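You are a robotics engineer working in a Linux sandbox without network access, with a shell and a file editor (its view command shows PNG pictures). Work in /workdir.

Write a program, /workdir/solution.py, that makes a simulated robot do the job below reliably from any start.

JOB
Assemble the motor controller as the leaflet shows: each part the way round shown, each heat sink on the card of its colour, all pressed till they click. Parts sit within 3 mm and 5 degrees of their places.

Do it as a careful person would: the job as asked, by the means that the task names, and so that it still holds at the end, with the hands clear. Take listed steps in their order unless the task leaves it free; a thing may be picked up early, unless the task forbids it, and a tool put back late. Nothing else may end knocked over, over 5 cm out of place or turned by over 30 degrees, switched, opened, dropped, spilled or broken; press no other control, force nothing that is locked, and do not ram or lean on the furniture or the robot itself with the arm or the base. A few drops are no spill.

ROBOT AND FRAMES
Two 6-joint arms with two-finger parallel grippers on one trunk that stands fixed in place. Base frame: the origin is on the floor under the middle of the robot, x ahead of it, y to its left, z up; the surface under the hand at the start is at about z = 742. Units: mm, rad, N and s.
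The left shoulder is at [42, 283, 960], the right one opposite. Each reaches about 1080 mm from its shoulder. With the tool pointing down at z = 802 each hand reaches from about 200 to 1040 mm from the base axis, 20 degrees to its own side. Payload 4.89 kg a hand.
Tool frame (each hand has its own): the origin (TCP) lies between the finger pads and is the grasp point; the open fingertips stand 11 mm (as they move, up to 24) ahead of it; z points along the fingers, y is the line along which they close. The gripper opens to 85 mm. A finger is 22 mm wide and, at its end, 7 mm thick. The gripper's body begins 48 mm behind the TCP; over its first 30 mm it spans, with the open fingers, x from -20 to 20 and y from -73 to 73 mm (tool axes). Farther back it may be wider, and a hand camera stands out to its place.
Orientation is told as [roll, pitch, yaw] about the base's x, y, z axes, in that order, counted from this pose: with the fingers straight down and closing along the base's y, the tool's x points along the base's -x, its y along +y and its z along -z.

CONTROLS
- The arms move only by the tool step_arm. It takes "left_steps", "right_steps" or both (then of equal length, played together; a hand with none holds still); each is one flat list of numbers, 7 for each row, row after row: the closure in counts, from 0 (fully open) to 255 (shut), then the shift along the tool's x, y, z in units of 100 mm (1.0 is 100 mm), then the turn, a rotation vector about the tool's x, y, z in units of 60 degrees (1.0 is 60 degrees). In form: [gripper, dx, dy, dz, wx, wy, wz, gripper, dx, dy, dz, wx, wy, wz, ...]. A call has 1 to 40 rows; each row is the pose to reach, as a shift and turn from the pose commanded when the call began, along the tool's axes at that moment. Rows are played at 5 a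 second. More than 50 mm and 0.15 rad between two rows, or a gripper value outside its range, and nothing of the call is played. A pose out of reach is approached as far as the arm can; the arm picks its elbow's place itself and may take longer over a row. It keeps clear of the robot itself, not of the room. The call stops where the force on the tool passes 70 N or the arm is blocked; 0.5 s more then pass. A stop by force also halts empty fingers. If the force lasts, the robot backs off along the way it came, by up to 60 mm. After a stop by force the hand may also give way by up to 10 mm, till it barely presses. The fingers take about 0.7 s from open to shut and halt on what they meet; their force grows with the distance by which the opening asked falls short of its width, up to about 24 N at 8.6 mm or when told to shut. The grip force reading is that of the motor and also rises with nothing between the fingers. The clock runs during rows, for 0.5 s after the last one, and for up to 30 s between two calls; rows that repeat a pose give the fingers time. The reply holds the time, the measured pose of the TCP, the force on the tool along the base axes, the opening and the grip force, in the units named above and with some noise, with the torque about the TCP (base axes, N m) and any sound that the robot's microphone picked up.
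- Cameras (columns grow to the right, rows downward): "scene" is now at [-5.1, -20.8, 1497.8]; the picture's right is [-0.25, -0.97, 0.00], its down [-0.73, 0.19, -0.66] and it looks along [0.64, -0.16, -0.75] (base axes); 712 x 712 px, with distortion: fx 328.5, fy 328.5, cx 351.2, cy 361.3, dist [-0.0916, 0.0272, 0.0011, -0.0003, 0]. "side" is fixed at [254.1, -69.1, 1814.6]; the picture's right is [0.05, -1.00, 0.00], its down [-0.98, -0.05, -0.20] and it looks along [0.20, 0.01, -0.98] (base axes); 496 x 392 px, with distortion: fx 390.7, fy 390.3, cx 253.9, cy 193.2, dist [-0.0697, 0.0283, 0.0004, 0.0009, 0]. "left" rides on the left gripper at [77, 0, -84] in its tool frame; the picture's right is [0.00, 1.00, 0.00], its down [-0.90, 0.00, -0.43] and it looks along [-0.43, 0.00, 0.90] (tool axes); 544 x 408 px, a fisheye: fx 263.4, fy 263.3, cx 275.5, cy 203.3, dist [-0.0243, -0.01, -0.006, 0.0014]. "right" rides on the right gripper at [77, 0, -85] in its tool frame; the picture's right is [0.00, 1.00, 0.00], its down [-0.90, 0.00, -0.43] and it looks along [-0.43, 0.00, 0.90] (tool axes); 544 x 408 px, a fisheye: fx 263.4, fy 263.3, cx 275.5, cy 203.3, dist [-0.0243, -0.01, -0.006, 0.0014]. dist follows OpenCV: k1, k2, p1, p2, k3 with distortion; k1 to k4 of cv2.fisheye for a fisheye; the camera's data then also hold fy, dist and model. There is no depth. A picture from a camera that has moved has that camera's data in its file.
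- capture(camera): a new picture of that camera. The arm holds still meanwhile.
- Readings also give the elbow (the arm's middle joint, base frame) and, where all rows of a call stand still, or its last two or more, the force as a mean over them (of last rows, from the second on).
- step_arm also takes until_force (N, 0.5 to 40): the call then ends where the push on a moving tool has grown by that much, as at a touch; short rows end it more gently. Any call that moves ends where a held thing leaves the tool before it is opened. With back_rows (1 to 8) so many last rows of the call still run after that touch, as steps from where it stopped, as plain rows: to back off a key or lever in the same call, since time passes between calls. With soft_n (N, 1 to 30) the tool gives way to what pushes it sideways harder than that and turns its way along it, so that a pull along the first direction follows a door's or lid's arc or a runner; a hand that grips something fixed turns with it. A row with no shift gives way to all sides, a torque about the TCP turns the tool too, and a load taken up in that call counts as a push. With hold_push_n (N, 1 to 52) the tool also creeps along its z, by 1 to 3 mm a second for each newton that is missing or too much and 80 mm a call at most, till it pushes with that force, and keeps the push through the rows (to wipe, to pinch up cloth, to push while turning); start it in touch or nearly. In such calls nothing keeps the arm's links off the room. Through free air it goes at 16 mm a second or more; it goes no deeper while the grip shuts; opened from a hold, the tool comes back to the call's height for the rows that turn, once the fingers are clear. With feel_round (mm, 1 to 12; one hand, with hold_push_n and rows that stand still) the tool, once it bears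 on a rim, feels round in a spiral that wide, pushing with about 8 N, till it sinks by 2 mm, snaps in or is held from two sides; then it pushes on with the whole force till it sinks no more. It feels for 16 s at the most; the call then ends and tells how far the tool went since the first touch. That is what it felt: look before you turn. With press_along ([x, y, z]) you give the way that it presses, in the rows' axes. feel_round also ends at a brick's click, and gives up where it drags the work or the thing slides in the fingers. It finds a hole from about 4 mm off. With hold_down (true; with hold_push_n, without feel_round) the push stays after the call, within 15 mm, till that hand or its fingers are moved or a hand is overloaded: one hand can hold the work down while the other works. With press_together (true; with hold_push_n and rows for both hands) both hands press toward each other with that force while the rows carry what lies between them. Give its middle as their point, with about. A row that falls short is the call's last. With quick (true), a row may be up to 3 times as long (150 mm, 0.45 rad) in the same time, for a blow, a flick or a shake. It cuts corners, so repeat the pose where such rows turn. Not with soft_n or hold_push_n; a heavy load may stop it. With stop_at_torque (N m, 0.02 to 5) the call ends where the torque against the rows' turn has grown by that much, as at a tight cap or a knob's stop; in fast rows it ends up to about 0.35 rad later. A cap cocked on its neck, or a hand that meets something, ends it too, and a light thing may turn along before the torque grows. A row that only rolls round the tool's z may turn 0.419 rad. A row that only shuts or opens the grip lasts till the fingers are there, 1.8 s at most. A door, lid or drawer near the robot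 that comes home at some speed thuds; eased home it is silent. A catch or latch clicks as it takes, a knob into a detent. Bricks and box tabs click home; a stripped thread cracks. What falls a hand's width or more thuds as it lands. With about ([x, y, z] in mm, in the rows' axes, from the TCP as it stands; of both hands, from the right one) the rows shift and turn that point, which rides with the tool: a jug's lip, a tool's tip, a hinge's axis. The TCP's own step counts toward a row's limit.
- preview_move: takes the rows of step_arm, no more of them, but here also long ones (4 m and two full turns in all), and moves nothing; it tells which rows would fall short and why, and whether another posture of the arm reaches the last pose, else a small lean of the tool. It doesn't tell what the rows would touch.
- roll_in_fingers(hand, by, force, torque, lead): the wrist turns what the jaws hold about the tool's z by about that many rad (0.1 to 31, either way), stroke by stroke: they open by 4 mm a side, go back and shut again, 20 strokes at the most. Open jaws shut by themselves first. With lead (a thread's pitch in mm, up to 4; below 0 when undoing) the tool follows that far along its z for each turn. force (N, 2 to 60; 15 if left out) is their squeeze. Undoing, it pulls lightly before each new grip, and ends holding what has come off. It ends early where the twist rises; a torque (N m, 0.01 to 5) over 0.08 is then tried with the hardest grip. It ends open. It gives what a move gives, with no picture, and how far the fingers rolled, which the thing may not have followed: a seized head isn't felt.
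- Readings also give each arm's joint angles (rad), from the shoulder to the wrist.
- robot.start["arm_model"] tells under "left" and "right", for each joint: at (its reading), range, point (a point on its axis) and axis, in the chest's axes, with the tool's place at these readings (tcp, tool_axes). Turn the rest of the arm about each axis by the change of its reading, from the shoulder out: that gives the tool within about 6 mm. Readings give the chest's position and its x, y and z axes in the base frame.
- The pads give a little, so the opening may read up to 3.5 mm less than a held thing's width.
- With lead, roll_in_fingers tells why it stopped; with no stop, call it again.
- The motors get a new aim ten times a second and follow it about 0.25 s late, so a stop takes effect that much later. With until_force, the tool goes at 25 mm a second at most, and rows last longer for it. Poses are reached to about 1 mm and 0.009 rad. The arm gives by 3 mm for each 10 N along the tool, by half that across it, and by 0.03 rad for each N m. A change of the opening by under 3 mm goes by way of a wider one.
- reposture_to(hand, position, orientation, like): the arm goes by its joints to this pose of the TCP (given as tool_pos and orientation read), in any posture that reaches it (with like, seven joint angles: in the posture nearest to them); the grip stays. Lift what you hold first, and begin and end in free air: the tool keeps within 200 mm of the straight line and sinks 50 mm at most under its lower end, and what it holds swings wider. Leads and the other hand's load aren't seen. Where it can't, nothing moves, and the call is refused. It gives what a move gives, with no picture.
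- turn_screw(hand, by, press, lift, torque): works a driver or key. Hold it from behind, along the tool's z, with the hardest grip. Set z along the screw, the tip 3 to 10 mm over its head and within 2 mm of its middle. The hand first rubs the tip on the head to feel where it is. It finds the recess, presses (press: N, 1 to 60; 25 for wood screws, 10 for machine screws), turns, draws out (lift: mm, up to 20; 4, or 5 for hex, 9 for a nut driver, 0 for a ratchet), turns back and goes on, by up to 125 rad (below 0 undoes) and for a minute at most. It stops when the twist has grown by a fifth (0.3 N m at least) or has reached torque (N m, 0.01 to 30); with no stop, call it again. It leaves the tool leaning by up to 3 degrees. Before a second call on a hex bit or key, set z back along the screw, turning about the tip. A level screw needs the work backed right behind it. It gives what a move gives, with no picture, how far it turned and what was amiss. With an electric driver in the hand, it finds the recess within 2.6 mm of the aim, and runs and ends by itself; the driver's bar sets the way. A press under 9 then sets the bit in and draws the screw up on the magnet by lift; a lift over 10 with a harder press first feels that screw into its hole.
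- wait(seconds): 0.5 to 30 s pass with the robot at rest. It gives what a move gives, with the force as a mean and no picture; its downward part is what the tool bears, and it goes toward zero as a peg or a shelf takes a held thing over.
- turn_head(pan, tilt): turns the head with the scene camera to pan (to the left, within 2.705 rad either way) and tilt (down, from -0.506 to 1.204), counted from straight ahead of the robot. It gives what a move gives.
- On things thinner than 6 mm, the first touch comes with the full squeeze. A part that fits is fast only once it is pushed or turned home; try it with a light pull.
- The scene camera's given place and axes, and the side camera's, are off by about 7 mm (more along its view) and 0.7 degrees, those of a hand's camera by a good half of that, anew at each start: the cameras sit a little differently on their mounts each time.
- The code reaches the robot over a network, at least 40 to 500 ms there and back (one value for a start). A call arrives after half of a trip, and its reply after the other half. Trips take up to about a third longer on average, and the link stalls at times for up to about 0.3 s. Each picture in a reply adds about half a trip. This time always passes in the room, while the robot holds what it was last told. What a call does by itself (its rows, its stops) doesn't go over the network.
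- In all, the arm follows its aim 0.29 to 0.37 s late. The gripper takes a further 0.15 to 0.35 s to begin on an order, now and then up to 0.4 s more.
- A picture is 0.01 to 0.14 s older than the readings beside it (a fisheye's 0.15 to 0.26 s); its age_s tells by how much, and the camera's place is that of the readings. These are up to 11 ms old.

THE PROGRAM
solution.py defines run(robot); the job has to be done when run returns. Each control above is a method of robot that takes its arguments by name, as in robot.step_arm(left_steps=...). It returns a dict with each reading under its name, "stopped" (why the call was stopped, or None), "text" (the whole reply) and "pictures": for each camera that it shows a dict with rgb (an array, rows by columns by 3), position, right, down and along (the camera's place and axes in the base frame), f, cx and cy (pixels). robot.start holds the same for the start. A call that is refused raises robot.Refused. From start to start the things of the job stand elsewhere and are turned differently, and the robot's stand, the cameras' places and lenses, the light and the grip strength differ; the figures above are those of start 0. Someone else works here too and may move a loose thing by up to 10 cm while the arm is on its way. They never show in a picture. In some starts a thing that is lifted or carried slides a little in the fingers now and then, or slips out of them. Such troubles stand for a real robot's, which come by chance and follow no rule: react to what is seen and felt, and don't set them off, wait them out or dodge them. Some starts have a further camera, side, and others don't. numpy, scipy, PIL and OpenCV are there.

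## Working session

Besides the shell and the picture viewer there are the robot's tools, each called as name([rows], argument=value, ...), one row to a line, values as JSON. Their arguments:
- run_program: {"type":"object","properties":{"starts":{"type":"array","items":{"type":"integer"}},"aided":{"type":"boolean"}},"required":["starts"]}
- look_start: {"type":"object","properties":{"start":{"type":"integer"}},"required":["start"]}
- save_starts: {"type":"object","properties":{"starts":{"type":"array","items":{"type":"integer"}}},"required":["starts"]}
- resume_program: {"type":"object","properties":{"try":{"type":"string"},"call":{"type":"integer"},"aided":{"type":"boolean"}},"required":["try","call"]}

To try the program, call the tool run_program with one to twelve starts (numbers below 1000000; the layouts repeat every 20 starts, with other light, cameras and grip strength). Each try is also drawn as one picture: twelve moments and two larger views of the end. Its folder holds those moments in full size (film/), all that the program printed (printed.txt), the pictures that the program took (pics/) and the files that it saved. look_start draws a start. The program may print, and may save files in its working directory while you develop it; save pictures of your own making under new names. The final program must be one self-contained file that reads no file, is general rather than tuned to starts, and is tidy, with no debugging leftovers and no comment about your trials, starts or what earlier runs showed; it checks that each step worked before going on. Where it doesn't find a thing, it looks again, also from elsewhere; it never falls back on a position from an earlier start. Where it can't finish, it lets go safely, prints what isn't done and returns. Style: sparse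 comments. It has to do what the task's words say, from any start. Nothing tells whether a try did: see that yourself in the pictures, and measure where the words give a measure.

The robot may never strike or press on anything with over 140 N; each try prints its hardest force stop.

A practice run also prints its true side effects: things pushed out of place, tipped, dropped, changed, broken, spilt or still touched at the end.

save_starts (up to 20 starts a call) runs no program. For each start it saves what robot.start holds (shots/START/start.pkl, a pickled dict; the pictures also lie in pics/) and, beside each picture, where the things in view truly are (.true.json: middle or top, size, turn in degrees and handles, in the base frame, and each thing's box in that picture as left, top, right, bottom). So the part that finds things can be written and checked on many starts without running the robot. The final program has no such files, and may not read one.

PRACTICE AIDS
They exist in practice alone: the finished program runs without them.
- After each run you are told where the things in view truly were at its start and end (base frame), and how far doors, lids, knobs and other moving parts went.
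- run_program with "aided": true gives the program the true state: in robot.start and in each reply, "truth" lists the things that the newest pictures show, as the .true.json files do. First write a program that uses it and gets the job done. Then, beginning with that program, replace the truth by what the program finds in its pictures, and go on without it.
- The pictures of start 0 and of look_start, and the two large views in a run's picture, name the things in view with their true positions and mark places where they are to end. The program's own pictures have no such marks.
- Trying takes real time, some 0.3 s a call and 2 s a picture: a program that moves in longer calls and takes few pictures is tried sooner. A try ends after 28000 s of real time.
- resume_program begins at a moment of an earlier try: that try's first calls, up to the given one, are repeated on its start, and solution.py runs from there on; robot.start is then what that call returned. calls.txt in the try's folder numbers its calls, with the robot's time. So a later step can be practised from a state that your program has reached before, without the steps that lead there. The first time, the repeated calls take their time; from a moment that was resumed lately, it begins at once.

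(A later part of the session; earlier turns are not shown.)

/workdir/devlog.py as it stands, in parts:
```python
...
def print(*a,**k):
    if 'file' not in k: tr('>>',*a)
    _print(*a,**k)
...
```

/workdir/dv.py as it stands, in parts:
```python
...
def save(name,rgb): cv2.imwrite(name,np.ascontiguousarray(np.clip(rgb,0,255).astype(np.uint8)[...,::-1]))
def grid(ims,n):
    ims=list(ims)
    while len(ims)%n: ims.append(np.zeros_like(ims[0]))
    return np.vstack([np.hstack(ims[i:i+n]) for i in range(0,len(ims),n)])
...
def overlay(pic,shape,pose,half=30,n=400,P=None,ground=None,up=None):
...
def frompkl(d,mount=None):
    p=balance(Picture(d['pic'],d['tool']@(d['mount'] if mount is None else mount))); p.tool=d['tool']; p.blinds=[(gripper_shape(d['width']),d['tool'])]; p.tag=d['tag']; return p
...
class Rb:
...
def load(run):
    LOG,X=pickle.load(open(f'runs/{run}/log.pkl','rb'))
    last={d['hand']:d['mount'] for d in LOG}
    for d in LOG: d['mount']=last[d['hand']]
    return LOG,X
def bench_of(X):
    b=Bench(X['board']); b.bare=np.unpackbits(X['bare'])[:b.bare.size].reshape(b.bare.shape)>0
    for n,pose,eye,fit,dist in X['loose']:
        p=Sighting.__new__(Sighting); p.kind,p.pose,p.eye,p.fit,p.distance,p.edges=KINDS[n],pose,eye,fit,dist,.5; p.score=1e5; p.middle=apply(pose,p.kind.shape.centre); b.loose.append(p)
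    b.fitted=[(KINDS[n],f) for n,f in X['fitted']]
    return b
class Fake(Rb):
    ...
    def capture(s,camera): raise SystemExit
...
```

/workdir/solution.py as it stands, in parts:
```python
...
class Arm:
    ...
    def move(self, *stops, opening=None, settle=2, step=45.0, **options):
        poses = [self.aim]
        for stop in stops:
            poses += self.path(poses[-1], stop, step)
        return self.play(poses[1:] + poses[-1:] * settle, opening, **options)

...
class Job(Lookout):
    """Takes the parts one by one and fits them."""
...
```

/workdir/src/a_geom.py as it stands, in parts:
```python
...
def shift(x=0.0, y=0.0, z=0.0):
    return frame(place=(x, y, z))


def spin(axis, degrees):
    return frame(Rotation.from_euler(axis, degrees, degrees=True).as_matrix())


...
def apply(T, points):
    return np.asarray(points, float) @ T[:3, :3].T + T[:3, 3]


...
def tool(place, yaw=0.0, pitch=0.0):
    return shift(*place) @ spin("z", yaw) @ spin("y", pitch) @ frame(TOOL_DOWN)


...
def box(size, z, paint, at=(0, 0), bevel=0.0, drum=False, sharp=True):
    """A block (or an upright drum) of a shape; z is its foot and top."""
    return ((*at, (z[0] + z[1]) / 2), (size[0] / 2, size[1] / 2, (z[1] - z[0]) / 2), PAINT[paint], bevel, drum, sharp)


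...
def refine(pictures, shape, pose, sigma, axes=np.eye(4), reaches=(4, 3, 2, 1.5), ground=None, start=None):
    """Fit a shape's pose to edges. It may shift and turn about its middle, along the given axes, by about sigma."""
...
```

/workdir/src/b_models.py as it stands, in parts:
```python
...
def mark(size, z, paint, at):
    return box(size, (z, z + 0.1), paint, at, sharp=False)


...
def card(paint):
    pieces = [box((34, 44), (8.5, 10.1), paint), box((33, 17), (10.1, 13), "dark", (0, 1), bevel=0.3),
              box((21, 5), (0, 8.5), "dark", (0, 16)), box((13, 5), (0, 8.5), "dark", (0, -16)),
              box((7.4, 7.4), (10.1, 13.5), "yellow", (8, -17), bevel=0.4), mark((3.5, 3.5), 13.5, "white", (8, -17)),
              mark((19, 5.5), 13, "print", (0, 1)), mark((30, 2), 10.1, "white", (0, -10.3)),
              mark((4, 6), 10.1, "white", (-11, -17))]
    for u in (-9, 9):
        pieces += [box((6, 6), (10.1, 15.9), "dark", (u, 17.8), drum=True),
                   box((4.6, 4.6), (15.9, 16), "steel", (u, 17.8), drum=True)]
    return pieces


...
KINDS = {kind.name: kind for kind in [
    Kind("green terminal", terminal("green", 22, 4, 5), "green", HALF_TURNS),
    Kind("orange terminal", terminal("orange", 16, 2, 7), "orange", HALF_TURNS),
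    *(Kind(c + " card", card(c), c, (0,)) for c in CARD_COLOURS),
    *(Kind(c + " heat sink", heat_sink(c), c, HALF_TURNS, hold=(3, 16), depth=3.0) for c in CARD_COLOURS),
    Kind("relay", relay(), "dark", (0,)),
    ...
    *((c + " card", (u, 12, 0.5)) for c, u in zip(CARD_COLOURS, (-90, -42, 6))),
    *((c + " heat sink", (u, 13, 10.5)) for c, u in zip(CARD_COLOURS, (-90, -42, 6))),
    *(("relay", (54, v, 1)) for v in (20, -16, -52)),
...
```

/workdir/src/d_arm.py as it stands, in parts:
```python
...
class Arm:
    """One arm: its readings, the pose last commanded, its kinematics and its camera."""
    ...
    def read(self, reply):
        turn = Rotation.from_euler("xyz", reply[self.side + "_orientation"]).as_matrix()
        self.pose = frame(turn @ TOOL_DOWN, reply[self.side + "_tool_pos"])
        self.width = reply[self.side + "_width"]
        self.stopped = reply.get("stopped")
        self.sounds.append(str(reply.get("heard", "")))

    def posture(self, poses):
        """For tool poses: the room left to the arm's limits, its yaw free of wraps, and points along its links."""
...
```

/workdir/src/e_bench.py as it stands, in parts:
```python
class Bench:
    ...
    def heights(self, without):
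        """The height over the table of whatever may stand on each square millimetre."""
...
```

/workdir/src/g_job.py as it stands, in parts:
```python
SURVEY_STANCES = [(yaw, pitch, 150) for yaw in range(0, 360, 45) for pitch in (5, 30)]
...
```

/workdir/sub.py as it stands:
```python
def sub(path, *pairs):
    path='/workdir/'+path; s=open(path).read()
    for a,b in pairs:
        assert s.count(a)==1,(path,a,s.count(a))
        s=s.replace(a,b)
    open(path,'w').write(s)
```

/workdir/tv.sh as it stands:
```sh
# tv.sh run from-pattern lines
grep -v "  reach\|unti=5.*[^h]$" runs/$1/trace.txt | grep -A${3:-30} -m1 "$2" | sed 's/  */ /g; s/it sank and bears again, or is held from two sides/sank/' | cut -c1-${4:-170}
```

```bash
cd /workdir && grep -h "blocked" runs/014_start15/trace.txt runs/014_start6/trace.txt runs/014_start4/trace.txt| grep -v ">>" | sed 's/  */ /g' | cut -c1-150 | head -16; grep -B4 -m1 blocked runs/014_start15/trace.txt | cut -c1-200;  grep -B4 -m1 blocked runs/014_start6/trace.txt | cut -c1-200; ls runs/014_start15; head -c 1200 runs/014_start15/calls.txt
```

```text
 594 #241 [ 638. -538.1 842.4] F [-0.4 0.5 -0.3] w 32.8 the arm was blocked 
 663 #271 [ 637.9 -529.7 811.8] F [ 0.6 -0.3 0.4] w 32.8 the arm was blocked (forearm on something outside) 
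 675 #276 [ 639. -527.1 825.8] F [ 0.1 -0.6 -0.1] w 32.9 the arm was blocked (forearm on something outside) 
 685 #280 [ 633.3 -538.1 830.8] F [ 0.6 2.2 -0.5] w 33.1 the arm was blocked (forearm on something outside) 
 697 #284 [ 637.9 -539.5 825.6] F [ 0.2 0. -0.3] w 32.8 the arm was blocked 
 709 #288 [ 636.5 -539.4 829. ] F [ 1. 0.7 -0.3] w 32.9 the arm was blocked (forearm on something outside) 
 711 #289 [ 642.8 -538.1 829.8] F [0.3 0.4 0. ] w 30.2 the arm was blocked 
 722 #292 [ 654.4 -533.9 833.2] F [0.2 0.5 0.3] w 32.8 the arm was blocked 
1253 #459 [ 512.8 -526.7 852.5] F [-0.8 0.5 -0.1] w 29.9 the arm was blocked 
1264 #462 [ 529.6 -530.3 844.2] F [ 0. 0.7 -0.1] w 32.8 the arm was blocked 
1305 #469 [ 635.7 -541.1 828.9] F [0.2 0. 0.7] w 30.0 the arm was blocked 
1463 #491 [ 636.6 -528.8 821.1] F [ 0.3 -0.2 0. ] w 32.9 the arm was blocked 
 973 #372 [ 312.2 -411.4 890.7] F [-0.2 0.5 -0.2] w 30.0 the arm was blocked (forearm on something outside) 
 975 #373 [ 312.4 -400.1 889.6] F [-0.2 -0.3 -1. ] w 30.0 the arm was blocked (forearm on something outside) 
 978 #374 [ 312.1 -398.6 891.3] F [0.5 0. 0.1] w 30.0 the arm was blocked (forearm on something outside) 
 980 #375 [ 313.2 -398.2 892.1] F [0.4 0.5 0.4] w 30.0 the arm was blocked (forearm on something outside) 
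 582 #238 ===== relay (54, 20, 1) cpu 163 330
 582 #238 plan [ 639.3 -545.   755.9] fit 0.90 e 0.93 d 232 up 1.00 yaw 25 right direct sc 1.82 w 22 lean 7/8 tip [-0.  -0.8 12.1]
 588 #240 pic 47 approach right  
 588 #240 plan [ 639.4 -544.5  755.9] fit 0.74 e 0.96 d 201 up 1.00 yaw 25 right direct sc 1.91 w 22 lean 8/8 tip [-0.  -0.8 12.1]
 594 #241     [ 638.  -538.1  842.4] F [-0.4  0.5 -0.3] w 32.8  the arm was blocked 
 939 #364 pic 100 search right  
 946 #366 pic 101 search right  
 960 #369 pic 102 search right  
 965 #371 pic 103 search right  
 973 #372     [ 312.2 -411.4  890.7] F [-0.2  0.5 -0.2] w 30.0  the arm was blocked (forearm on something outside) 
calls.txt
film
film.png
log.pkl
pics
printed.txt
solution.py
trace.txt
1 0.3 s capture
2 7.3 s step_arm
3 10.4 s step_arm
4 10.6 s capture
5 14.9 s step_arm
6 15.0 s capture
7 17.7 s step_arm
8 17.8 s capture
9 20.7 s step_arm
10 20.9 s capture
11 24.0 s step_arm
12 24.1 s capture
13 26.9 s step_arm
14 27.0 s capture
15 52.8 s step_arm
16 52.9 s capture
17 69.8 s step_arm
18 70.0 s capture
19 80.2 s step_arm
20 80.4 s capture
21 85.7 s step_arm
22 85.8 s capture
23 92.9 s step_arm
24 93.1 s capture
25 97.5 s step_arm
26 97.6 s capture
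27 103.3 s step_arm
28 103.4 s capture
29 110.2 s step_arm
30 110.3 s capture
31 115.1 s step_arm
32 115.2 s capture
33 120.9 s step_arm
34 121.0 s capture
35 127.9 s step_arm
36 128.0 s capture
37 139.0 s step_arm
38 139.2 s capture
39 150.8 s step_arm
40 153.3 s step_arm
41 153.5 s capture
42 159.3 s step_arm
43 159.5 s capture
44 167.9 s step_arm
45 172.0 s step_arm
46 172.2 s capture
47 175.3 s step_arm
48 175.4 s capture
49 178.0 s step_arm
50 178.1 s capture
51 181.6 s step_arm
52 181.8 s capture
53 185.5 s step_arm
54 185.6 s capture
55 203.4 s step_arm
56 203.6 s capture
57 210.9 s step_arm
58 211.0 s capture
59 218.1 s step_arm
60 221.1 s step_arm
61 221.2 s capture
62 224.8 s step_arm
63 226.2 s step_arm
64 227
```

```bash
cd /workdir && cat > t19.py <<'E'
from dv import *
ims=[]
for s,i,name in ((2,34,'blue'),(4,40,'blue'),(6,30,'purple'),(7,32,'purple'),(7,32,'red')):
    LOG,X=load('014_start%d'%s); d=LOG[i]
    print(s,[(t['name'],t.get('middle'),t.get('turn')) for t in d['truth'] if name in t['name'] and 'fuse' not in t['name']]) if s!=2 else print([t for t in d['truth'] if name in t['name']])
    u={'red':-90,'purple':-42,'blue':6}[name]; k=KINDS[name+' heat sink']; pose=d['board']@shift(u,13,10.5)
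    ims.append(overlay(frompkl(d),k.shape,pose,32,280))
    e=[e for e in LOG[i:] if e['tag']=='examine'][:4]
    ims+=([overlay(frompkl(d),k.shape,pose,32,280) for d in e]+[ims[0]*0]*4)[:4]
save('v.png',grid(ims,5))
E
python t19.py; sh tv.sh 014_start2 "does not click" 32 200
```

```text
[{'name': 'blue driver card', 'centre': [677.0, -156.0, 772.0], 'size': [34.0, 44.0, 16.0], 'yaw': -90.0, 'tilt': 0, 'foot_top_z': [765.0, 780.0]}, {'name': 'blue heat sink', 'centre': [677.0, -156.0, 784.0], 'size': [30.0, 20.0, 16.0], 'yaw': -90.0, 'tilt': 0, 'foot_top_z': [775.0, 792.0]}]
4 [('blue driver card', None, None), ('blue heat sink', None, None)]
6 [('purple driver card', None, None), ('purple heat sink', None, None)]
7 [('purple driver card', None, None), ('purple heat sink', None, None)]
7 [('red driver card', None, None), ('red heat sink', None, None)]
 496 #225 >> TROUBLE the blue heat sink does not click
 498 #227 pic 34 look_about right 
 503 #229 pic 35 search right 
 507 #231 pic 36 search right 
 512 #233 pic 37 search right 
 517 #235 pic 38 search right 
 522 #237 pic 39 search right 
 527 #239 pic 40 search right 
 531 #241 pic 41 search right 
 536 #243 pic 42 search right 
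 540 #245 pic 43 search right 
 548 #247 pic 44 search right 
 553 #249 pic 45 search right 
 558 #251 pic 46 search right 
 563 #253 pic 47 search right 
 568 #255 pic 48 search right 
 578 #258 pic 49 calibrate left 
 581 #260 pic 50 calibrate left 
 584 #262 pic 51 calibrate left 
 587 #264 pic 52 calibrate left 
 590 #266 pic 53 calibrate left 
 590 #266 cal 5 [ 664.9 -150. 763.8 0. -0. -90. ] [ 4.1 -0.8 -2.2 -0.1 0. 0. ] q 0.76
 606 #268 pic 54 search left 
 611 #270 pic 55 search left 
 614 #272 pic 56 search left 
 628 #275 pic 57 search left 
 632 #277 pic 58 search left 
 636 #279 pic 59 search left 
 639 #281 pic 60 search left 
 643 #283 pic 61 search left 
 646 #285 pic 62 search left 
 651 #287 pic 63 search left 
 655 #289 pic 64 search left 
```

View /workdir/v.png

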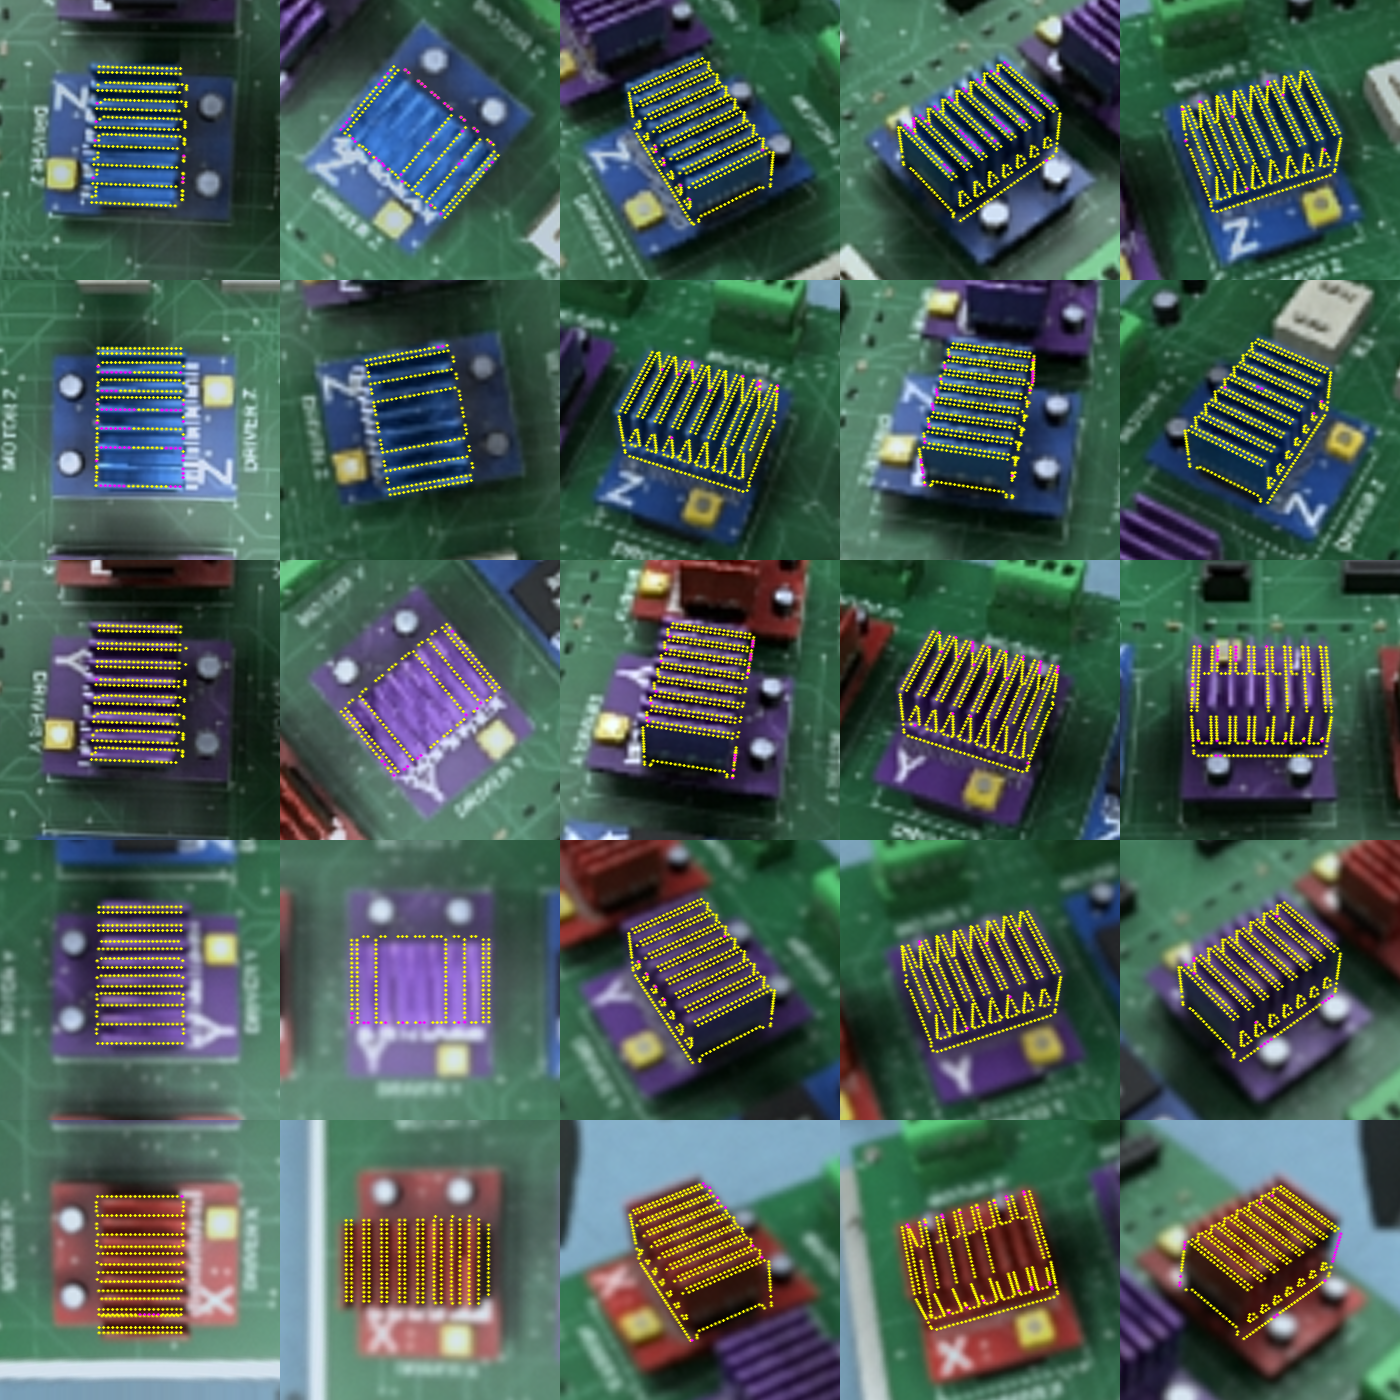

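```bash
cd /workdir && for s in 2 4 7; do echo "== $s"; grep -A400 -m1 "does not click" runs/014_start$s/trace.txt | grep -v "reach\| pic \|cal " | sed '/=====/q' | sed 's/  */ /g; s/it sank and bears again, or is held from two sides/sank/' | cut -c1-170; done; cat runs/014*/trace.txt | grep -B3 " pop" | grep -c pop
```

```text
== 2
 496 #225 >> TROUBLE the blue heat sink does not click
 715 #303 suspects blue heat sink [array([ 685.5, -157.5, 782.1])]
 740 #311 stray [ 677.5 -153.5 778.1] [ 678.2 -151.7 779.8] [ 0.8 -0.3 0.5] fit 0.69
 740 #311 clear_away None
1075 #412 suspects blue heat sink [array([ 681.5, -153.5, 782.1])]
1100 #420 stray [ 677.5 -155.5 778.1] [ 675. -154.2 781.2] [-0. -0.7 -0.7] fit 0.75
1100 #420 clear_away right sc 1.47 w 40 lean 26 tilt 25 at [ 686.4 -159.6 799.9] to [495.5 -49.5] up [-0. 0. -1.]
1116 #423 unti=5 [ 685.2 -160.5 800.8] F [0.3 0. 0.2] w 44.7 
1118 #424 picked w 35.3
1119 #425 [ 685.5 -160.2 838.2] F [ 0. -0.1 -0.3] w 35.3 pop 
1127 #428 unti=2 [495.3 -53.7 777.7] F [0.3 0.1 0.1] w 35.3 touch 
1133 #432 plan [496.3 -41. 750.1] fit 0.81 e 0.60 d 193 up 1.00 yaw 18 right direct sc 1.86 w 30 lean 0/0 tip [0. 0. 6.5]
1138 #434 plan [496.3 -43.4 750.1] fit 0.66 e 0.65 d 202 up 1.00 yaw 19 right direct sc 1.87 w 30 lean 0/0 tip [ 0. -0. 6.5]
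1149 #438 unti=5 [497. -45. 773.] F [ 0.6 -0.3 0.4] w 42.7 
1151 #439 picked w 30.0
1157 #443 grip moved [ 0.9 0.2 -0.3] [ 0. -4.8 0.3] q 0.62
1161 #446 unti=4 [ 677.9 -156.1 806.9] F [ 2.5 0.3 -3.8] w 30.0 snap touch 
1163 #447 hold=14 [ 678.2 -155.9 806.5] F [ 0.1 -2.3 14.4] w 30.0 
1167 #449 board q 0.60
1167 #449 ===== relay (54, 20, 1) cpu 384 482
== 4
 546 #240 >> TROUBLE the blue heat sink does not click
 760 #317 suspects blue heat sink [array([ 681.5, -157.5, 782.1]), array([ 673.5, -125.5, 770.1])]
 784 #325 stray [ 677.5 -155.5 778.1] [ 677.8 -155.1 783.6] [-0.1 -0.9 -0.5] fit 0.70
 784 #325 clear_away right sc 2.07 w 32 lean 7 tilt 0 at [ 678. -157.5 804.7] to [495.5 18.5] up [ 0. -1. 0.]
 799 #328 unti=5 [ 678.6 -157.5 804.6] F [-0.4 0. 0. ] w 45.0 
 800 #329 picked w 31.0
 802 #330 [ 677.6 -157.6 841.4] F [-0.3 0.4 0.4] w 31.0 pop 
 809 #333 unti=2 [494.3 19.7 774.4] F [ 0.1 -0.3 0.4] w 30.2 touch 
 815 #337 plan [493.7 4.3 750.1] fit 0.89 e 0.73 d 184 up 1.00 yaw -1 right direct sc 1.86 w 30 lean 0/0 tip [ 0. -0. 6.5]
 821 #339 plan [494.2 4.1 750.1] fit 0.92 e 0.79 d 196 up 1.00 yaw -1 right direct sc 1.86 w 30 lean 0/0 tip [-0. -0. 6.5]
 832 #343 unti=5 [493.9 3.9 772.7] F [-0.1 0.5 -0.6] w 41.9 
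 834 #344 picked w 30.0
 844 #348 grip moved [0.1 0.1 0. ] [0.1 0. 0.1] q 0.73
 847 #350 unti=4 [ 678.2 -156.2 809.7] F [-0.5 -0.5 1.4] w 30.0 touch 
 851 #351 hold=14 feel=3 [ 676.9 -155.9 806. ] F [ 1.3 -0.1 1.5] w 30.0 snap sank [[-1.2, 0.2, -3.2]]
 854 #353 board q 0.63
 854 #353 ===== relay (54, 20, 1) cpu 253 453
== 7
 477 #228 >> TROUBLE the purple heat sink does not click
 731 #310 suspects purple heat sink [array([ 681.5, -109.5, 781.7]), array([661.5, -81.5, 769.7])]
 758 #318 stray [ 677.5 -107.5 780.7] [ 676.2 -106.1 780.1] [-0.8 0.3 0.5] fit 0.59
 758 #318 clear_away right sc 1.44 w 30 lean 2 tilt 18 at [ 666.3 -113. 800.4] to [423.5 -69.5] up [-1. -0. 0.]
 780 #322 unti=5 [ 666.3 -113. 800.7] F [ 0. -1.2 -0.6] w 42.8 
 782 #323 picked w 4.4
 783 #324 [ 664.3 -115. 842.7] F [0.3 0. 0. ] w 0.0 pop the held thing left the tool 
 783 #324 >> TROUBLE stopped on the way: stopped in row 2 (right hand): the held thing left the tool; the commanded pose 
 988 #393 suspects purple heat sink [array([677.5, -81.5, 781.7]), array([ 689.5, -121.5, 781.7])]
1016 #401 stray [681.5 -93.5 789.7] [681. -92. 787.1] [ 0.5 0.7 -0.5] fit 0.63
1016 #401 clear_away right sc 1.59 w 18 lean 33 tilt 0 at [665.7 -86.1 809.1] to [415.5 -61.5] up [0. 1. 0.]
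1032 #405 unti=5 [665. -86.2 810. ] F [0.5 0.4 0.3] w 30.7 
1041 #410 >> TROUBLE the fingers missed the purple heat sink
1242 #478 suspects purple heat sink [array([677.5, -81.5, 781.7]), array([ 685.5, -121.5, 781.7])]
1267 #486 stray [677.5 -89.5 780.7] [678.7 -92.3 784.4] [-0.4 0.8 -0.3] fit 0.64
1267 #486 clear_away right sc 1.62 w 31 lean 32 tilt 25 at [676.4 -81.7 801.6] to [415.5 -61.5] up [0. 1. 0.]
1283 #490 unti=5 [676.8 -81.3 802.4] F [-0.5 0.5 1.6] w 44.0 
1285 #491 picked w 20.2
1300 #496 unti=2 [416.1 -67.4 771.2] F [1.4 0.5 0.4] w 20.2 touch 
1306 #501 plan [414.6 -67. 749.7] fit 0.87 e 0.65 d 183 up 1.00 yaw -1 right direct sc 1.83 w 30 lean 0/0 tip [0. 0. 6.5]
1319 #503 plan [415.1 -67.4 749.7] fit 0.92 e 0.52 d 197 up 1.00 yaw -1 right direct sc 1.86 w 30 lean 0/0 tip [ 0. -0. 6.5]
1329 #507 unti=5 [416.5 -66.6 771.5] F [ 0.6 0.1 -0.5] w 43.2 
1330 #508 picked w 30.1
1341 #512 grip moved [-0.6 0.2 0.3] [-0. 0.5 0.1] q 0.37
1344 #514 unti=4 [ 678.6 -108. 807.5] F [-0.9 1.2 1.1] w 30.1 snap touch 
1346 #515 hold=14 [ 678.3 -107.8 805. ] F [-6.6 -2. 13.9] w 30.1 
1349 #517 board q 0.52
1349 #517 ===== blue heat sink (6, 13, 10.5) cpu 422 491
7
```

```bash
cd /workdir && cat > t20.py <<'E'
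from dv import *
import sys
for run in sorted(glob.glob('runs/01[34]_*')):
    LOG,X=load(run[5:]); last={}; out=[]
    for i,d in enumerate(LOG):
        for t in d['truth'] or []:
            if 'sink' in t['name'] and t['centre'][2]>780:
                u={'red':-90,'purple':-42,'blue':6}[t['name'].split()[0]]; e=np.round(np.array(t['centre'])-apply(d['board'],(u,13,18.5)))[:2]
                if t['name'] not in last or (last[t['name']]!=e).any(): out.append((t['name'][:3],i,*map(int,e)))
                last[t['name']]=e
    print(run,out)
E
python t20.py
```

```text
runs/013_start1 [('red', 27, -1, 1), ('red', 28, -2, 0), ('pur', 29, 1, 0), ('pur', 30, -1, 0), ('blu', 31, 1, 0), ('blu', 32, -1, 0)]
runs/013_start13 [('red', 41, 0, -1), ('red', 42, -1, 0), ('pur', 43, 1, -1), ('pur', 44, -1, 0), ('blu', 45, -2, 1), ('blu', 46, -1, 0)]
runs/013_start15 [('red', 36, -1, 0), ('pur', 38, 0, 0), ('pur', 39, -1, 0), ('blu', 40, 1, -1), ('blu', 41, -1, 0)]
runs/013_start19 [('red', 328, 2, 2), ('red', 329, -1, 0), ('pur', 330, -3, 2), ('pur', 331, -1, 0), ('blu', 332, 0, 3), ('blu', 333, -1, 0)]
runs/013_start2 [('red', 87, 3, 0), ('red', 88, -1, 0), ('pur', 90, 1, 1), ('pur', 91, -1, 0), ('blu', 92, 1, 2), ('blu', 93, -1, 0)]
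runs/013_start3 [('red', 182, 0, 1), ('pur', 184, 2, 3), ('pur', 185, -1, 0), ('blu', 186, -1, 1), ('blu', 187, -1, 0)]
runs/013_start4 [('pur', 42, 1, 0), ('pur', 43, -1, 0), ('blu', 44, 0, -1), ('blu', 45, -1, 0)]
runs/013_start5 [('red', 57, 0, 1), ('red', 58, -1, 0), ('pur', 59, 1, 0), ('pur', 60, -1, 0), ('blu', 61, -1, 0)]
runs/014_start15 [('red', 42, -1, 1), ('red', 43, -1, 0), ('pur', 44, 0, 1), ('pur', 45, -1, 0), ('blu', 46, -1, 0)]
runs/014_start19 [('red', 25, 2, 1), ('red', 26, -1, 0), ('pur', 32, -1, 0), ('blu', 34, 1, -2), ('blu', 35, -1, 0)]
runs/014_start2 [('red', 29, 0, 0), ('red', 30, -1, 0), ('pur', 31, 0, 0), ('pur', 32, -1, 0), ('blu', 33, 0, 0), ('pur', 34, -1, 1), ('blu', 34, -1, 0), ('blu', 128, -1, -1), ('blu', 129, -1, 0)]
runs/014_start3 [('red', 23, 1, 3), ('red', 24, -1, 0), ('pur', 25, 1, 1), ('pur', 26, -1, 0), ('blu', 27, 0, 0), ('blu', 28, -1, 0)]
runs/014_start4 [('red', 35, -1, -2), ('red', 36, -1, 0), ('pur', 37, -1, -1), ('pur', 38, -1, 0), ('blu', 39, 0, -1), ('blu', 40, -1, 0), ('blu', 83, 0, 0), ('blu', 84, -1, 0)]
runs/014_start6 [('red', 27, 0, 1), ('red', 28, -1, 0), ('pur', 29, -1, 3), ('red', 30, -1, 1), ('pur', 30, -1, 0)]
runs/014_start7 [('red', 29, 0, 1), ('red', 30, -1, 0), ('pur', 31, -1, 0), ('red', 32, -1, 1), ('pur', 73, 4, 14), ('pur', 108, 3, 15), ('red', 144, -1, 3), ('pur', 146, 1, 1), ('pur', 147, -1, 0), ('blu', 148, -1, 0)]
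runs/014_start8 [('red', 33, 0, -2), ('red', 34, -1, 0), ('pur', 39, -1, 1), ('pur', 40, -1, 0), ('blu', 43, 0, -1), ('blu', 44, -1, 0)]
```

```bash
cd /workdir && cat > t21.py <<'E'
import re,glob,sys,numpy as np,collections
np.set_printoptions(precision=1,suppress=True,linewidth=200)
D=collections.defaultdict(list)
num=lambda s:np.array(list(map(float,re.findall(r'-?\d+\.?\d*',s))))
for f in sorted(glob.glob('runs/%s_*/trace.txt'%sys.argv[1])):
    L=open(f).read().split('\n')
    for i,l in enumerate(L):
        if '=====' in l: kind=re.sub('red |purple |blue |yellow ','',l.split('===== ')[1].split(' (')[0])
        if 'unti=4' in l:
            p=num(re.findall(r'\[.*?\]',l)[0]); n=L[i+1]; r=dict(first='snap' in l,p=p)
            if 'hold=14' in n:
                a=re.findall(r'\[.*?\]',n); r['d']=num(a[0])-p; r['feel']='feel' in n; r['F']=num(a[1])
            r['pop']=any(' pop' in x for x in L[i:i+4]); r['ph']=any('unti=6' in x for x in L[i:i+7]); r['h20']=any('hold=20' in x for x in L[i:i+3])
            D[kind].append(r)
for k,R in D.items():
    fe=[r['d'] for r in R if r.get('feel')]; nf=[r['F'] for r in R if r.get('feel')==False]
    print('%-16s n %d first %d feel %d h20 %d pop %d presshome %d'%(k,len(R),sum(r['first'] for r in R),len(fe),sum(r['h20'] for r in R),sum(r['pop'] for r in R),sum(r['ph'] for r in R)),'sank',np.mean(fe,0) if fe else '',np.std(fe,0) if fe else '','F',np.mean(nf,0) if nf else '',np.std(nf,0) if nf else '')
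E
python t21.py '01[34]'; cat > t22.py <<'E'
from dv import *
LOG,X=load('014_start8'); ims=[]
P=[d for d in LOG if d['tag']=='insert' and d['part'] in ('blue card','red heat sink')]
for d in P: ims+=[overlay(frompkl(d),KINDS['purple card'].shape,d['board']@shift(-42,12,.5),30,460)]
P=[d for d in LOG if d['tag']=='approach' and 'card' in d['part']]
d=P[0]; p=frompkl(d); t=[t for t in d['truth'] if t['name']=='red driver card'][0]; k=KINDS['red card']
pose=refine([p],k.shape,shift(*t['centre'][:2],742.1)@spin('z',t['yaw']),(2,2,.1,.003,.003,.1))[0]; ims.append(overlay(p,k.shape,pose,30,460)); print(pose[:3,3],t)
save('v.png',grid(ims,3))
E
python t22.py
```

```text
green terminal   n 46 first 22 feel 23 h20 0 pop 1 presshome 1 sank [ 0.1  0.  -6.5] [0.4 0.4 0.2] F [-3.3 -0.9 14.5] [1.8 1.3 0.8]
orange terminal  n 16 first 12 feel 4 h20 0 pop 2 presshome 2 sank [-0.3 -0.2 -6.5] [0.2 0.2 0.3] F [-4.4 -0.2 13.5] [1.3 1.  1. ]
card             n 47 first 0 feel 41 h20 15 pop 0 presshome 5 sank [-0.3  0.2 -6.1] [0.3 0.8 1.5] F [-3.1 -1.2 11.7] [1.6 0.7 1.3]
heat sink        n 49 first 16 feel 32 h20 1 pop 5 presshome 6 sank [-1.1  0.1 -3.3] [0.6 0.4 0.8] F [-5.7 -1.  13.9] [2.4 2.  0.7]
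relay            n 44 first 0 feel 31 h20 13 pop 0 presshome 0 sank [-0.1 -0.2 -5.7] [1.5 1.6 2.1] F [-2.1 -0.9 11.8] [1.2 1.9 1.4]
fuse             n 24 first 0 feel 21 h20 0 pop 0 presshome 0 sank [-0.8  0.2 -5.7] [0.5 0.3 1.2] F [-4.3 -0.8 13.8] [0.9 0.5 0.6]
display          n 13 first 0 feel 13 h20 2 pop 0 presshome 2 sank [-0.3 -0.1 -7.1] [0.4 0.3 1.3] F  
processor        n 13 first 0 feel 13 h20 4 pop 0 presshome 1 sank [-0.3 -0.5 -4.5] [0.2 0.7 1.3] F  
knob             n 26 first 15 feel 8 h20 0 pop 0 presshome 0 sank [-0.   0.3 -9.6] [0.4 0.2 0.7] F [-2.9  1.2 13.7] [1.9 1.3 1. ]
[701.41  87.84 742.05] {'name': 'red driver card', 'centre': [702.0, 88.0, 750.0], 'size': [34.0, 44.0, 16.0], 'yaw': -109.0, 'tilt': 0, 'foot_top_z': [742.0, 758.0]}
```

View /workdir/v.png

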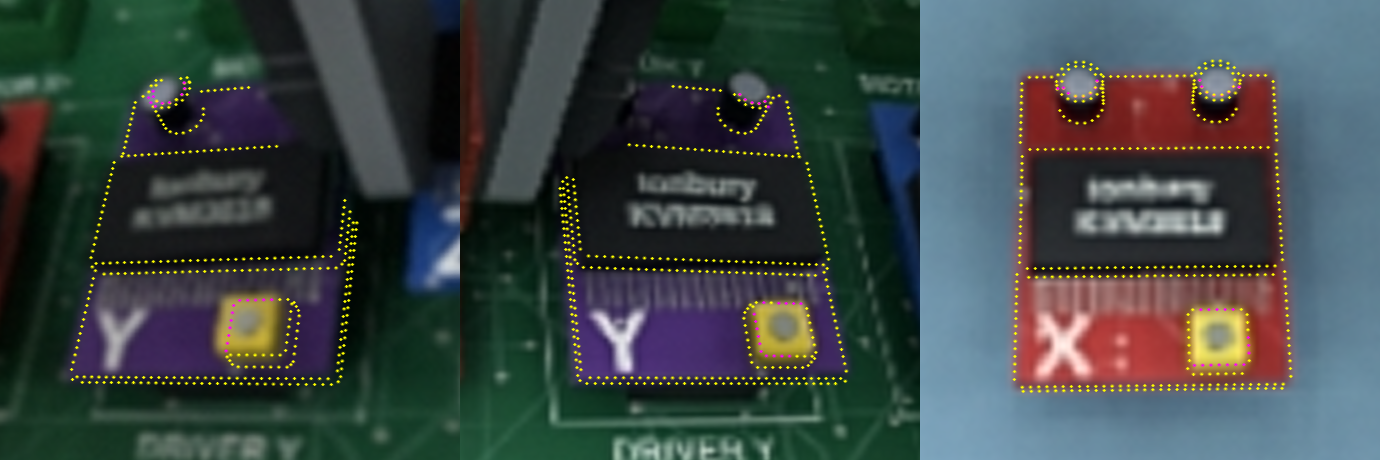

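```bash
cd /workdir && python - <<'E'
from sub import sub
sub('src/b_models.py',('box((33, 17), (10.1, 13), "dark", (0, 1), bevel=0.3)','box((32.6, 17.4), (10.1, 13), "dark", bevel=0.3)'),('mark((19, 5.5), 13, "print", (0, 1))','mark((19, 5.5), 13, "print", (0, 0))'),('mark((30, 2), 10.1, "white", (0, -10.3))','mark((30, 2), 10.1, "white", (0, -11))'),('(u, 13, 10.5)','(u, 12, 10.5)'))
E
ls runs/014_start6/film runs/014_start15/film; python - <<'E'
from dv import *
R=Rb(6); m=R.start['arm_model']['right']; print(np.array(m['point']),np.array(m['axis']),m['at'],m['tcp']); a=Arm(R,'right',[]); print(a.offset,a.upper,a.fore,a.link,a.hand,a.base)
for run in ('014_start6','014_start15'):
    LOG,X=load(run); b=bench_of(X); h=b.heights(None); print(run,'wall y',b.corner[1]+np.flatnonzero(h[400]<2000)[0])
for p in ((312,-411,891),(312,-398,891)):
  for yaw,pitch,_ in SURVEY_STANCES:
    T=tool(p,yaw,pitch); r,_,L=a.posture(T[None]); 
    if p[1]==-411: print(yaw,pitch,r,L[0][L[0][:,1].argmin()],L[0][:,1].argmin(),L[0][-1])
E
```

```text
runs/014_start15/film:
00_0s.png
01_70s.png
02_121s.png
03_159s.png
04_244s.png
05_344s.png
06_489s.png
07_673s.png
08_926s.png
09_1098s.png
10_1290s.png
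11_1469s.png

runs/014_start6/film:
00_0s.png
01_25s.png
02_97s.png
03_124s.png
04_159s.png
05_225s.png
06_285s.png
07_406s.png
08_509s.png
09_651s.png
10_921s.png
11_1007s.png
[[  60.  -420.     0. ]
 [  70.8 -282.4    0. ]
 [  70.8 -282.4    0. ]
 [ -34.2 -405.6  414.2]
 [ 352.5 -436.   357.7]
 [ 362.5 -309.4  357.7]
 [ 462.2 -317.2  257.7]] [[ 0.    0.    1.  ]
 [ 0.08  1.    0.  ]
 [ 0.    0.    0.  ]
 [ 0.08  1.    0.  ]
 [-0.08 -1.    0.  ]
 [-1.    0.08 -0.  ]
 [ 0.    0.   -1.  ]] [-0.07837, -0.2255, 0.0, 1.94098, 1.71548, 1.57062, -0.07871] [462.2, -317.1, 115.7]
[  0.   138.02 138.02   6.97   6.98 133.97 134.01] 424.95882599395674 391.98635163393607 99.99244999999998 242.00843 [  60.  -420.1  959.9]
014_start6 wall y -616.0
014_start15 wall y -666.0
0 5 [57.03] [ 176.86 -495.48 1139.83] 6 [-119.49 -326.85 1333.63]
0 30 [151.43] [ 300.85 -519.9  1148.35] 6 [   8.32 -401.65 1381.3 ]
45 5 [49.45] [ 174.44 -487.46 1135.1 ] 6 [-128.3  -332.88 1330.75]
45 30 [118.43] [ 286.65 -460.24 1134.21] 6 [ -16.79 -410.94 1377.76]
90 5 [34.35] [ 159.27 -480.82 1128.39] 6 [-145.4  -324.19 1319.35]
90 30 [35.03] [ 209.76 -435.43 1099.7 ] 6 [ -83.03 -417.89 1360.06]
135 5 [19.55] [ 139.49 -477.93 1123.73] 6 [-161.11 -300.43 1302.51]
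135 30 [-62.93] [ 102.44 -444.75 1055.95] 6 [-197.55 -352.18 1291.03]
180 5 [17.16] [ 127.   -479.46 1124.78] 6 [-163.03 -274.28 1290.94]
180 30 [-159.91] [ 241.   -411.   1013.98] 0 [ 31.36  -7.76 861.17]
225 5 [25.78] [ 130.01 -486.64 1130.69] 6 [-150.49 -268.28 1296.4 ]
225 30 [-31.9] [ 219.37 -503.63 1117.91] 3 [ -52.83  -79.28 1187.28]
270 5 [40.63] [ 146.1  -495.8  1137.07] 6 [-134.08 -285.21 1313.07]
270 30 [66.4] [ 139.96 -547.9  1142.46] 6 [ -52.92 -270.16 1341.16]
315 5 [53.33] [ 165.33 -499.56 1140.56] 6 [-122.08 -309.09 1327.48]
315 30 [130.17] [ 241.42 -565.68 1150.07] 6 [ -11.93 -368.73 1375.57]
```

View /workdir/runs/014_start6/film.png

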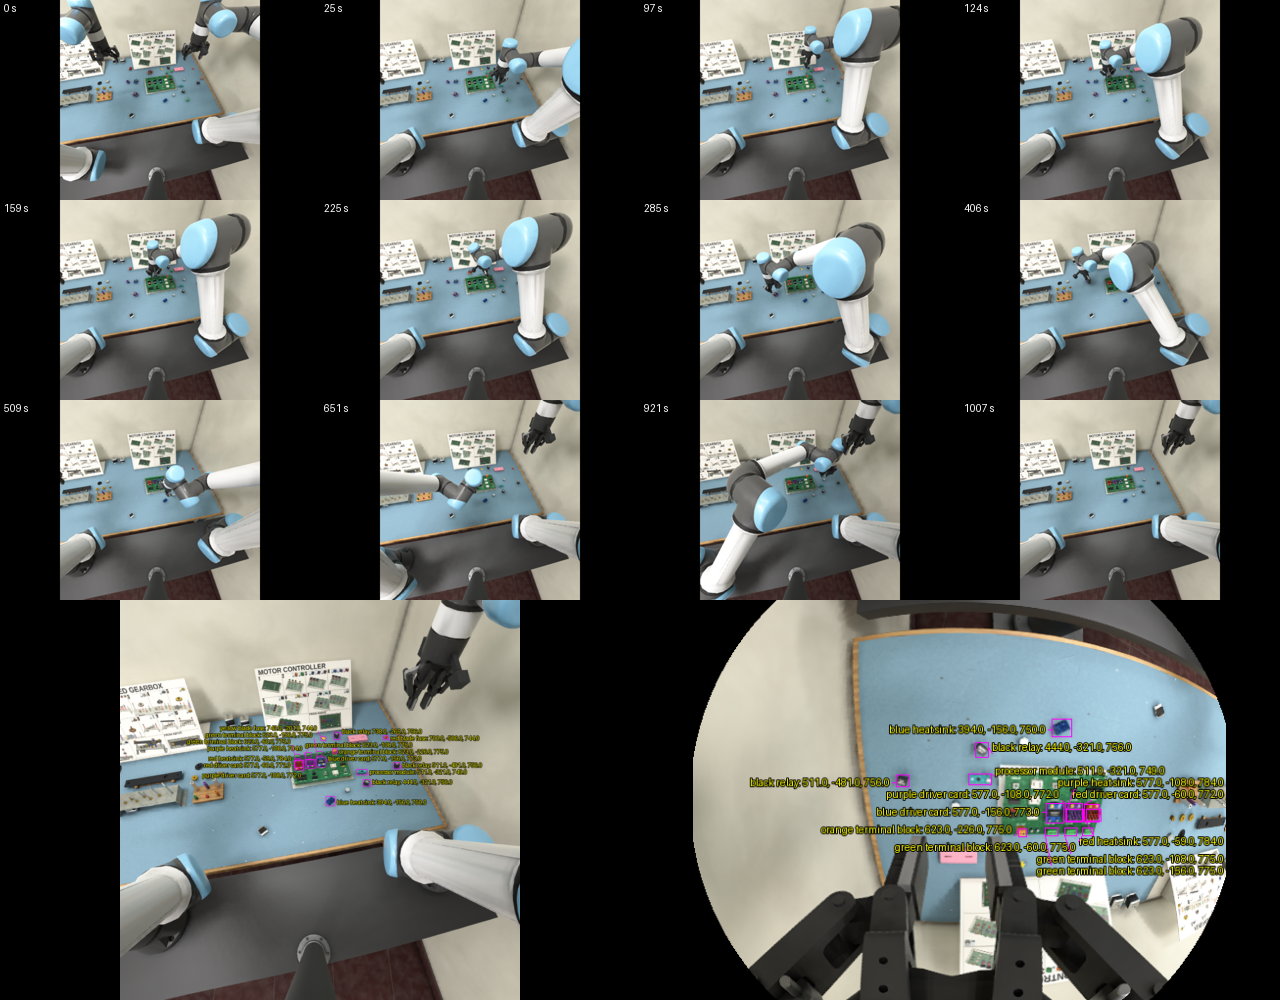

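```bash
cd /workdir && cat > probe.py <<'E'


np.set_printoptions(precision=1,suppress=True,linewidth=200)
def run(robot):
    job=Job(robot); arm=job.right
    for x,yaw,pitch,y0 in ((640,0,0,-380),(850,0,0,-400),(420,0,0,-360),(320,315,30,-340),(640,90,20,-450)):
        T=tool((x,y0,1000 if x==850 else 930),yaw,pitch); arm.move(tool((x,-300,1000),yaw,pitch),T)
        for k in range(60):
            T=shift(0,-4,0)@T; ok=arm.move(T,settle=1)
            if not ok or abs(arm.pose[1,3]-T[1,3])>2.5: break
        L=arm.posture(arm.pose[None])[2][0]
        print(x,yaw,pitch,k,arm.stopped,arm.pose[:3,3],T[1,3],'links y',L[:,1],'outer',L[7])
        if x==640 and yaw==0:
            robot.turn_head(pan=-.7,tilt=.5); robot.capture(camera='scene')
        arm.move(shift(0,60,0)@arm.aim)
E
cat src/[a-y]_*.py probe.py > solution.py
```

```text
(no output)
```

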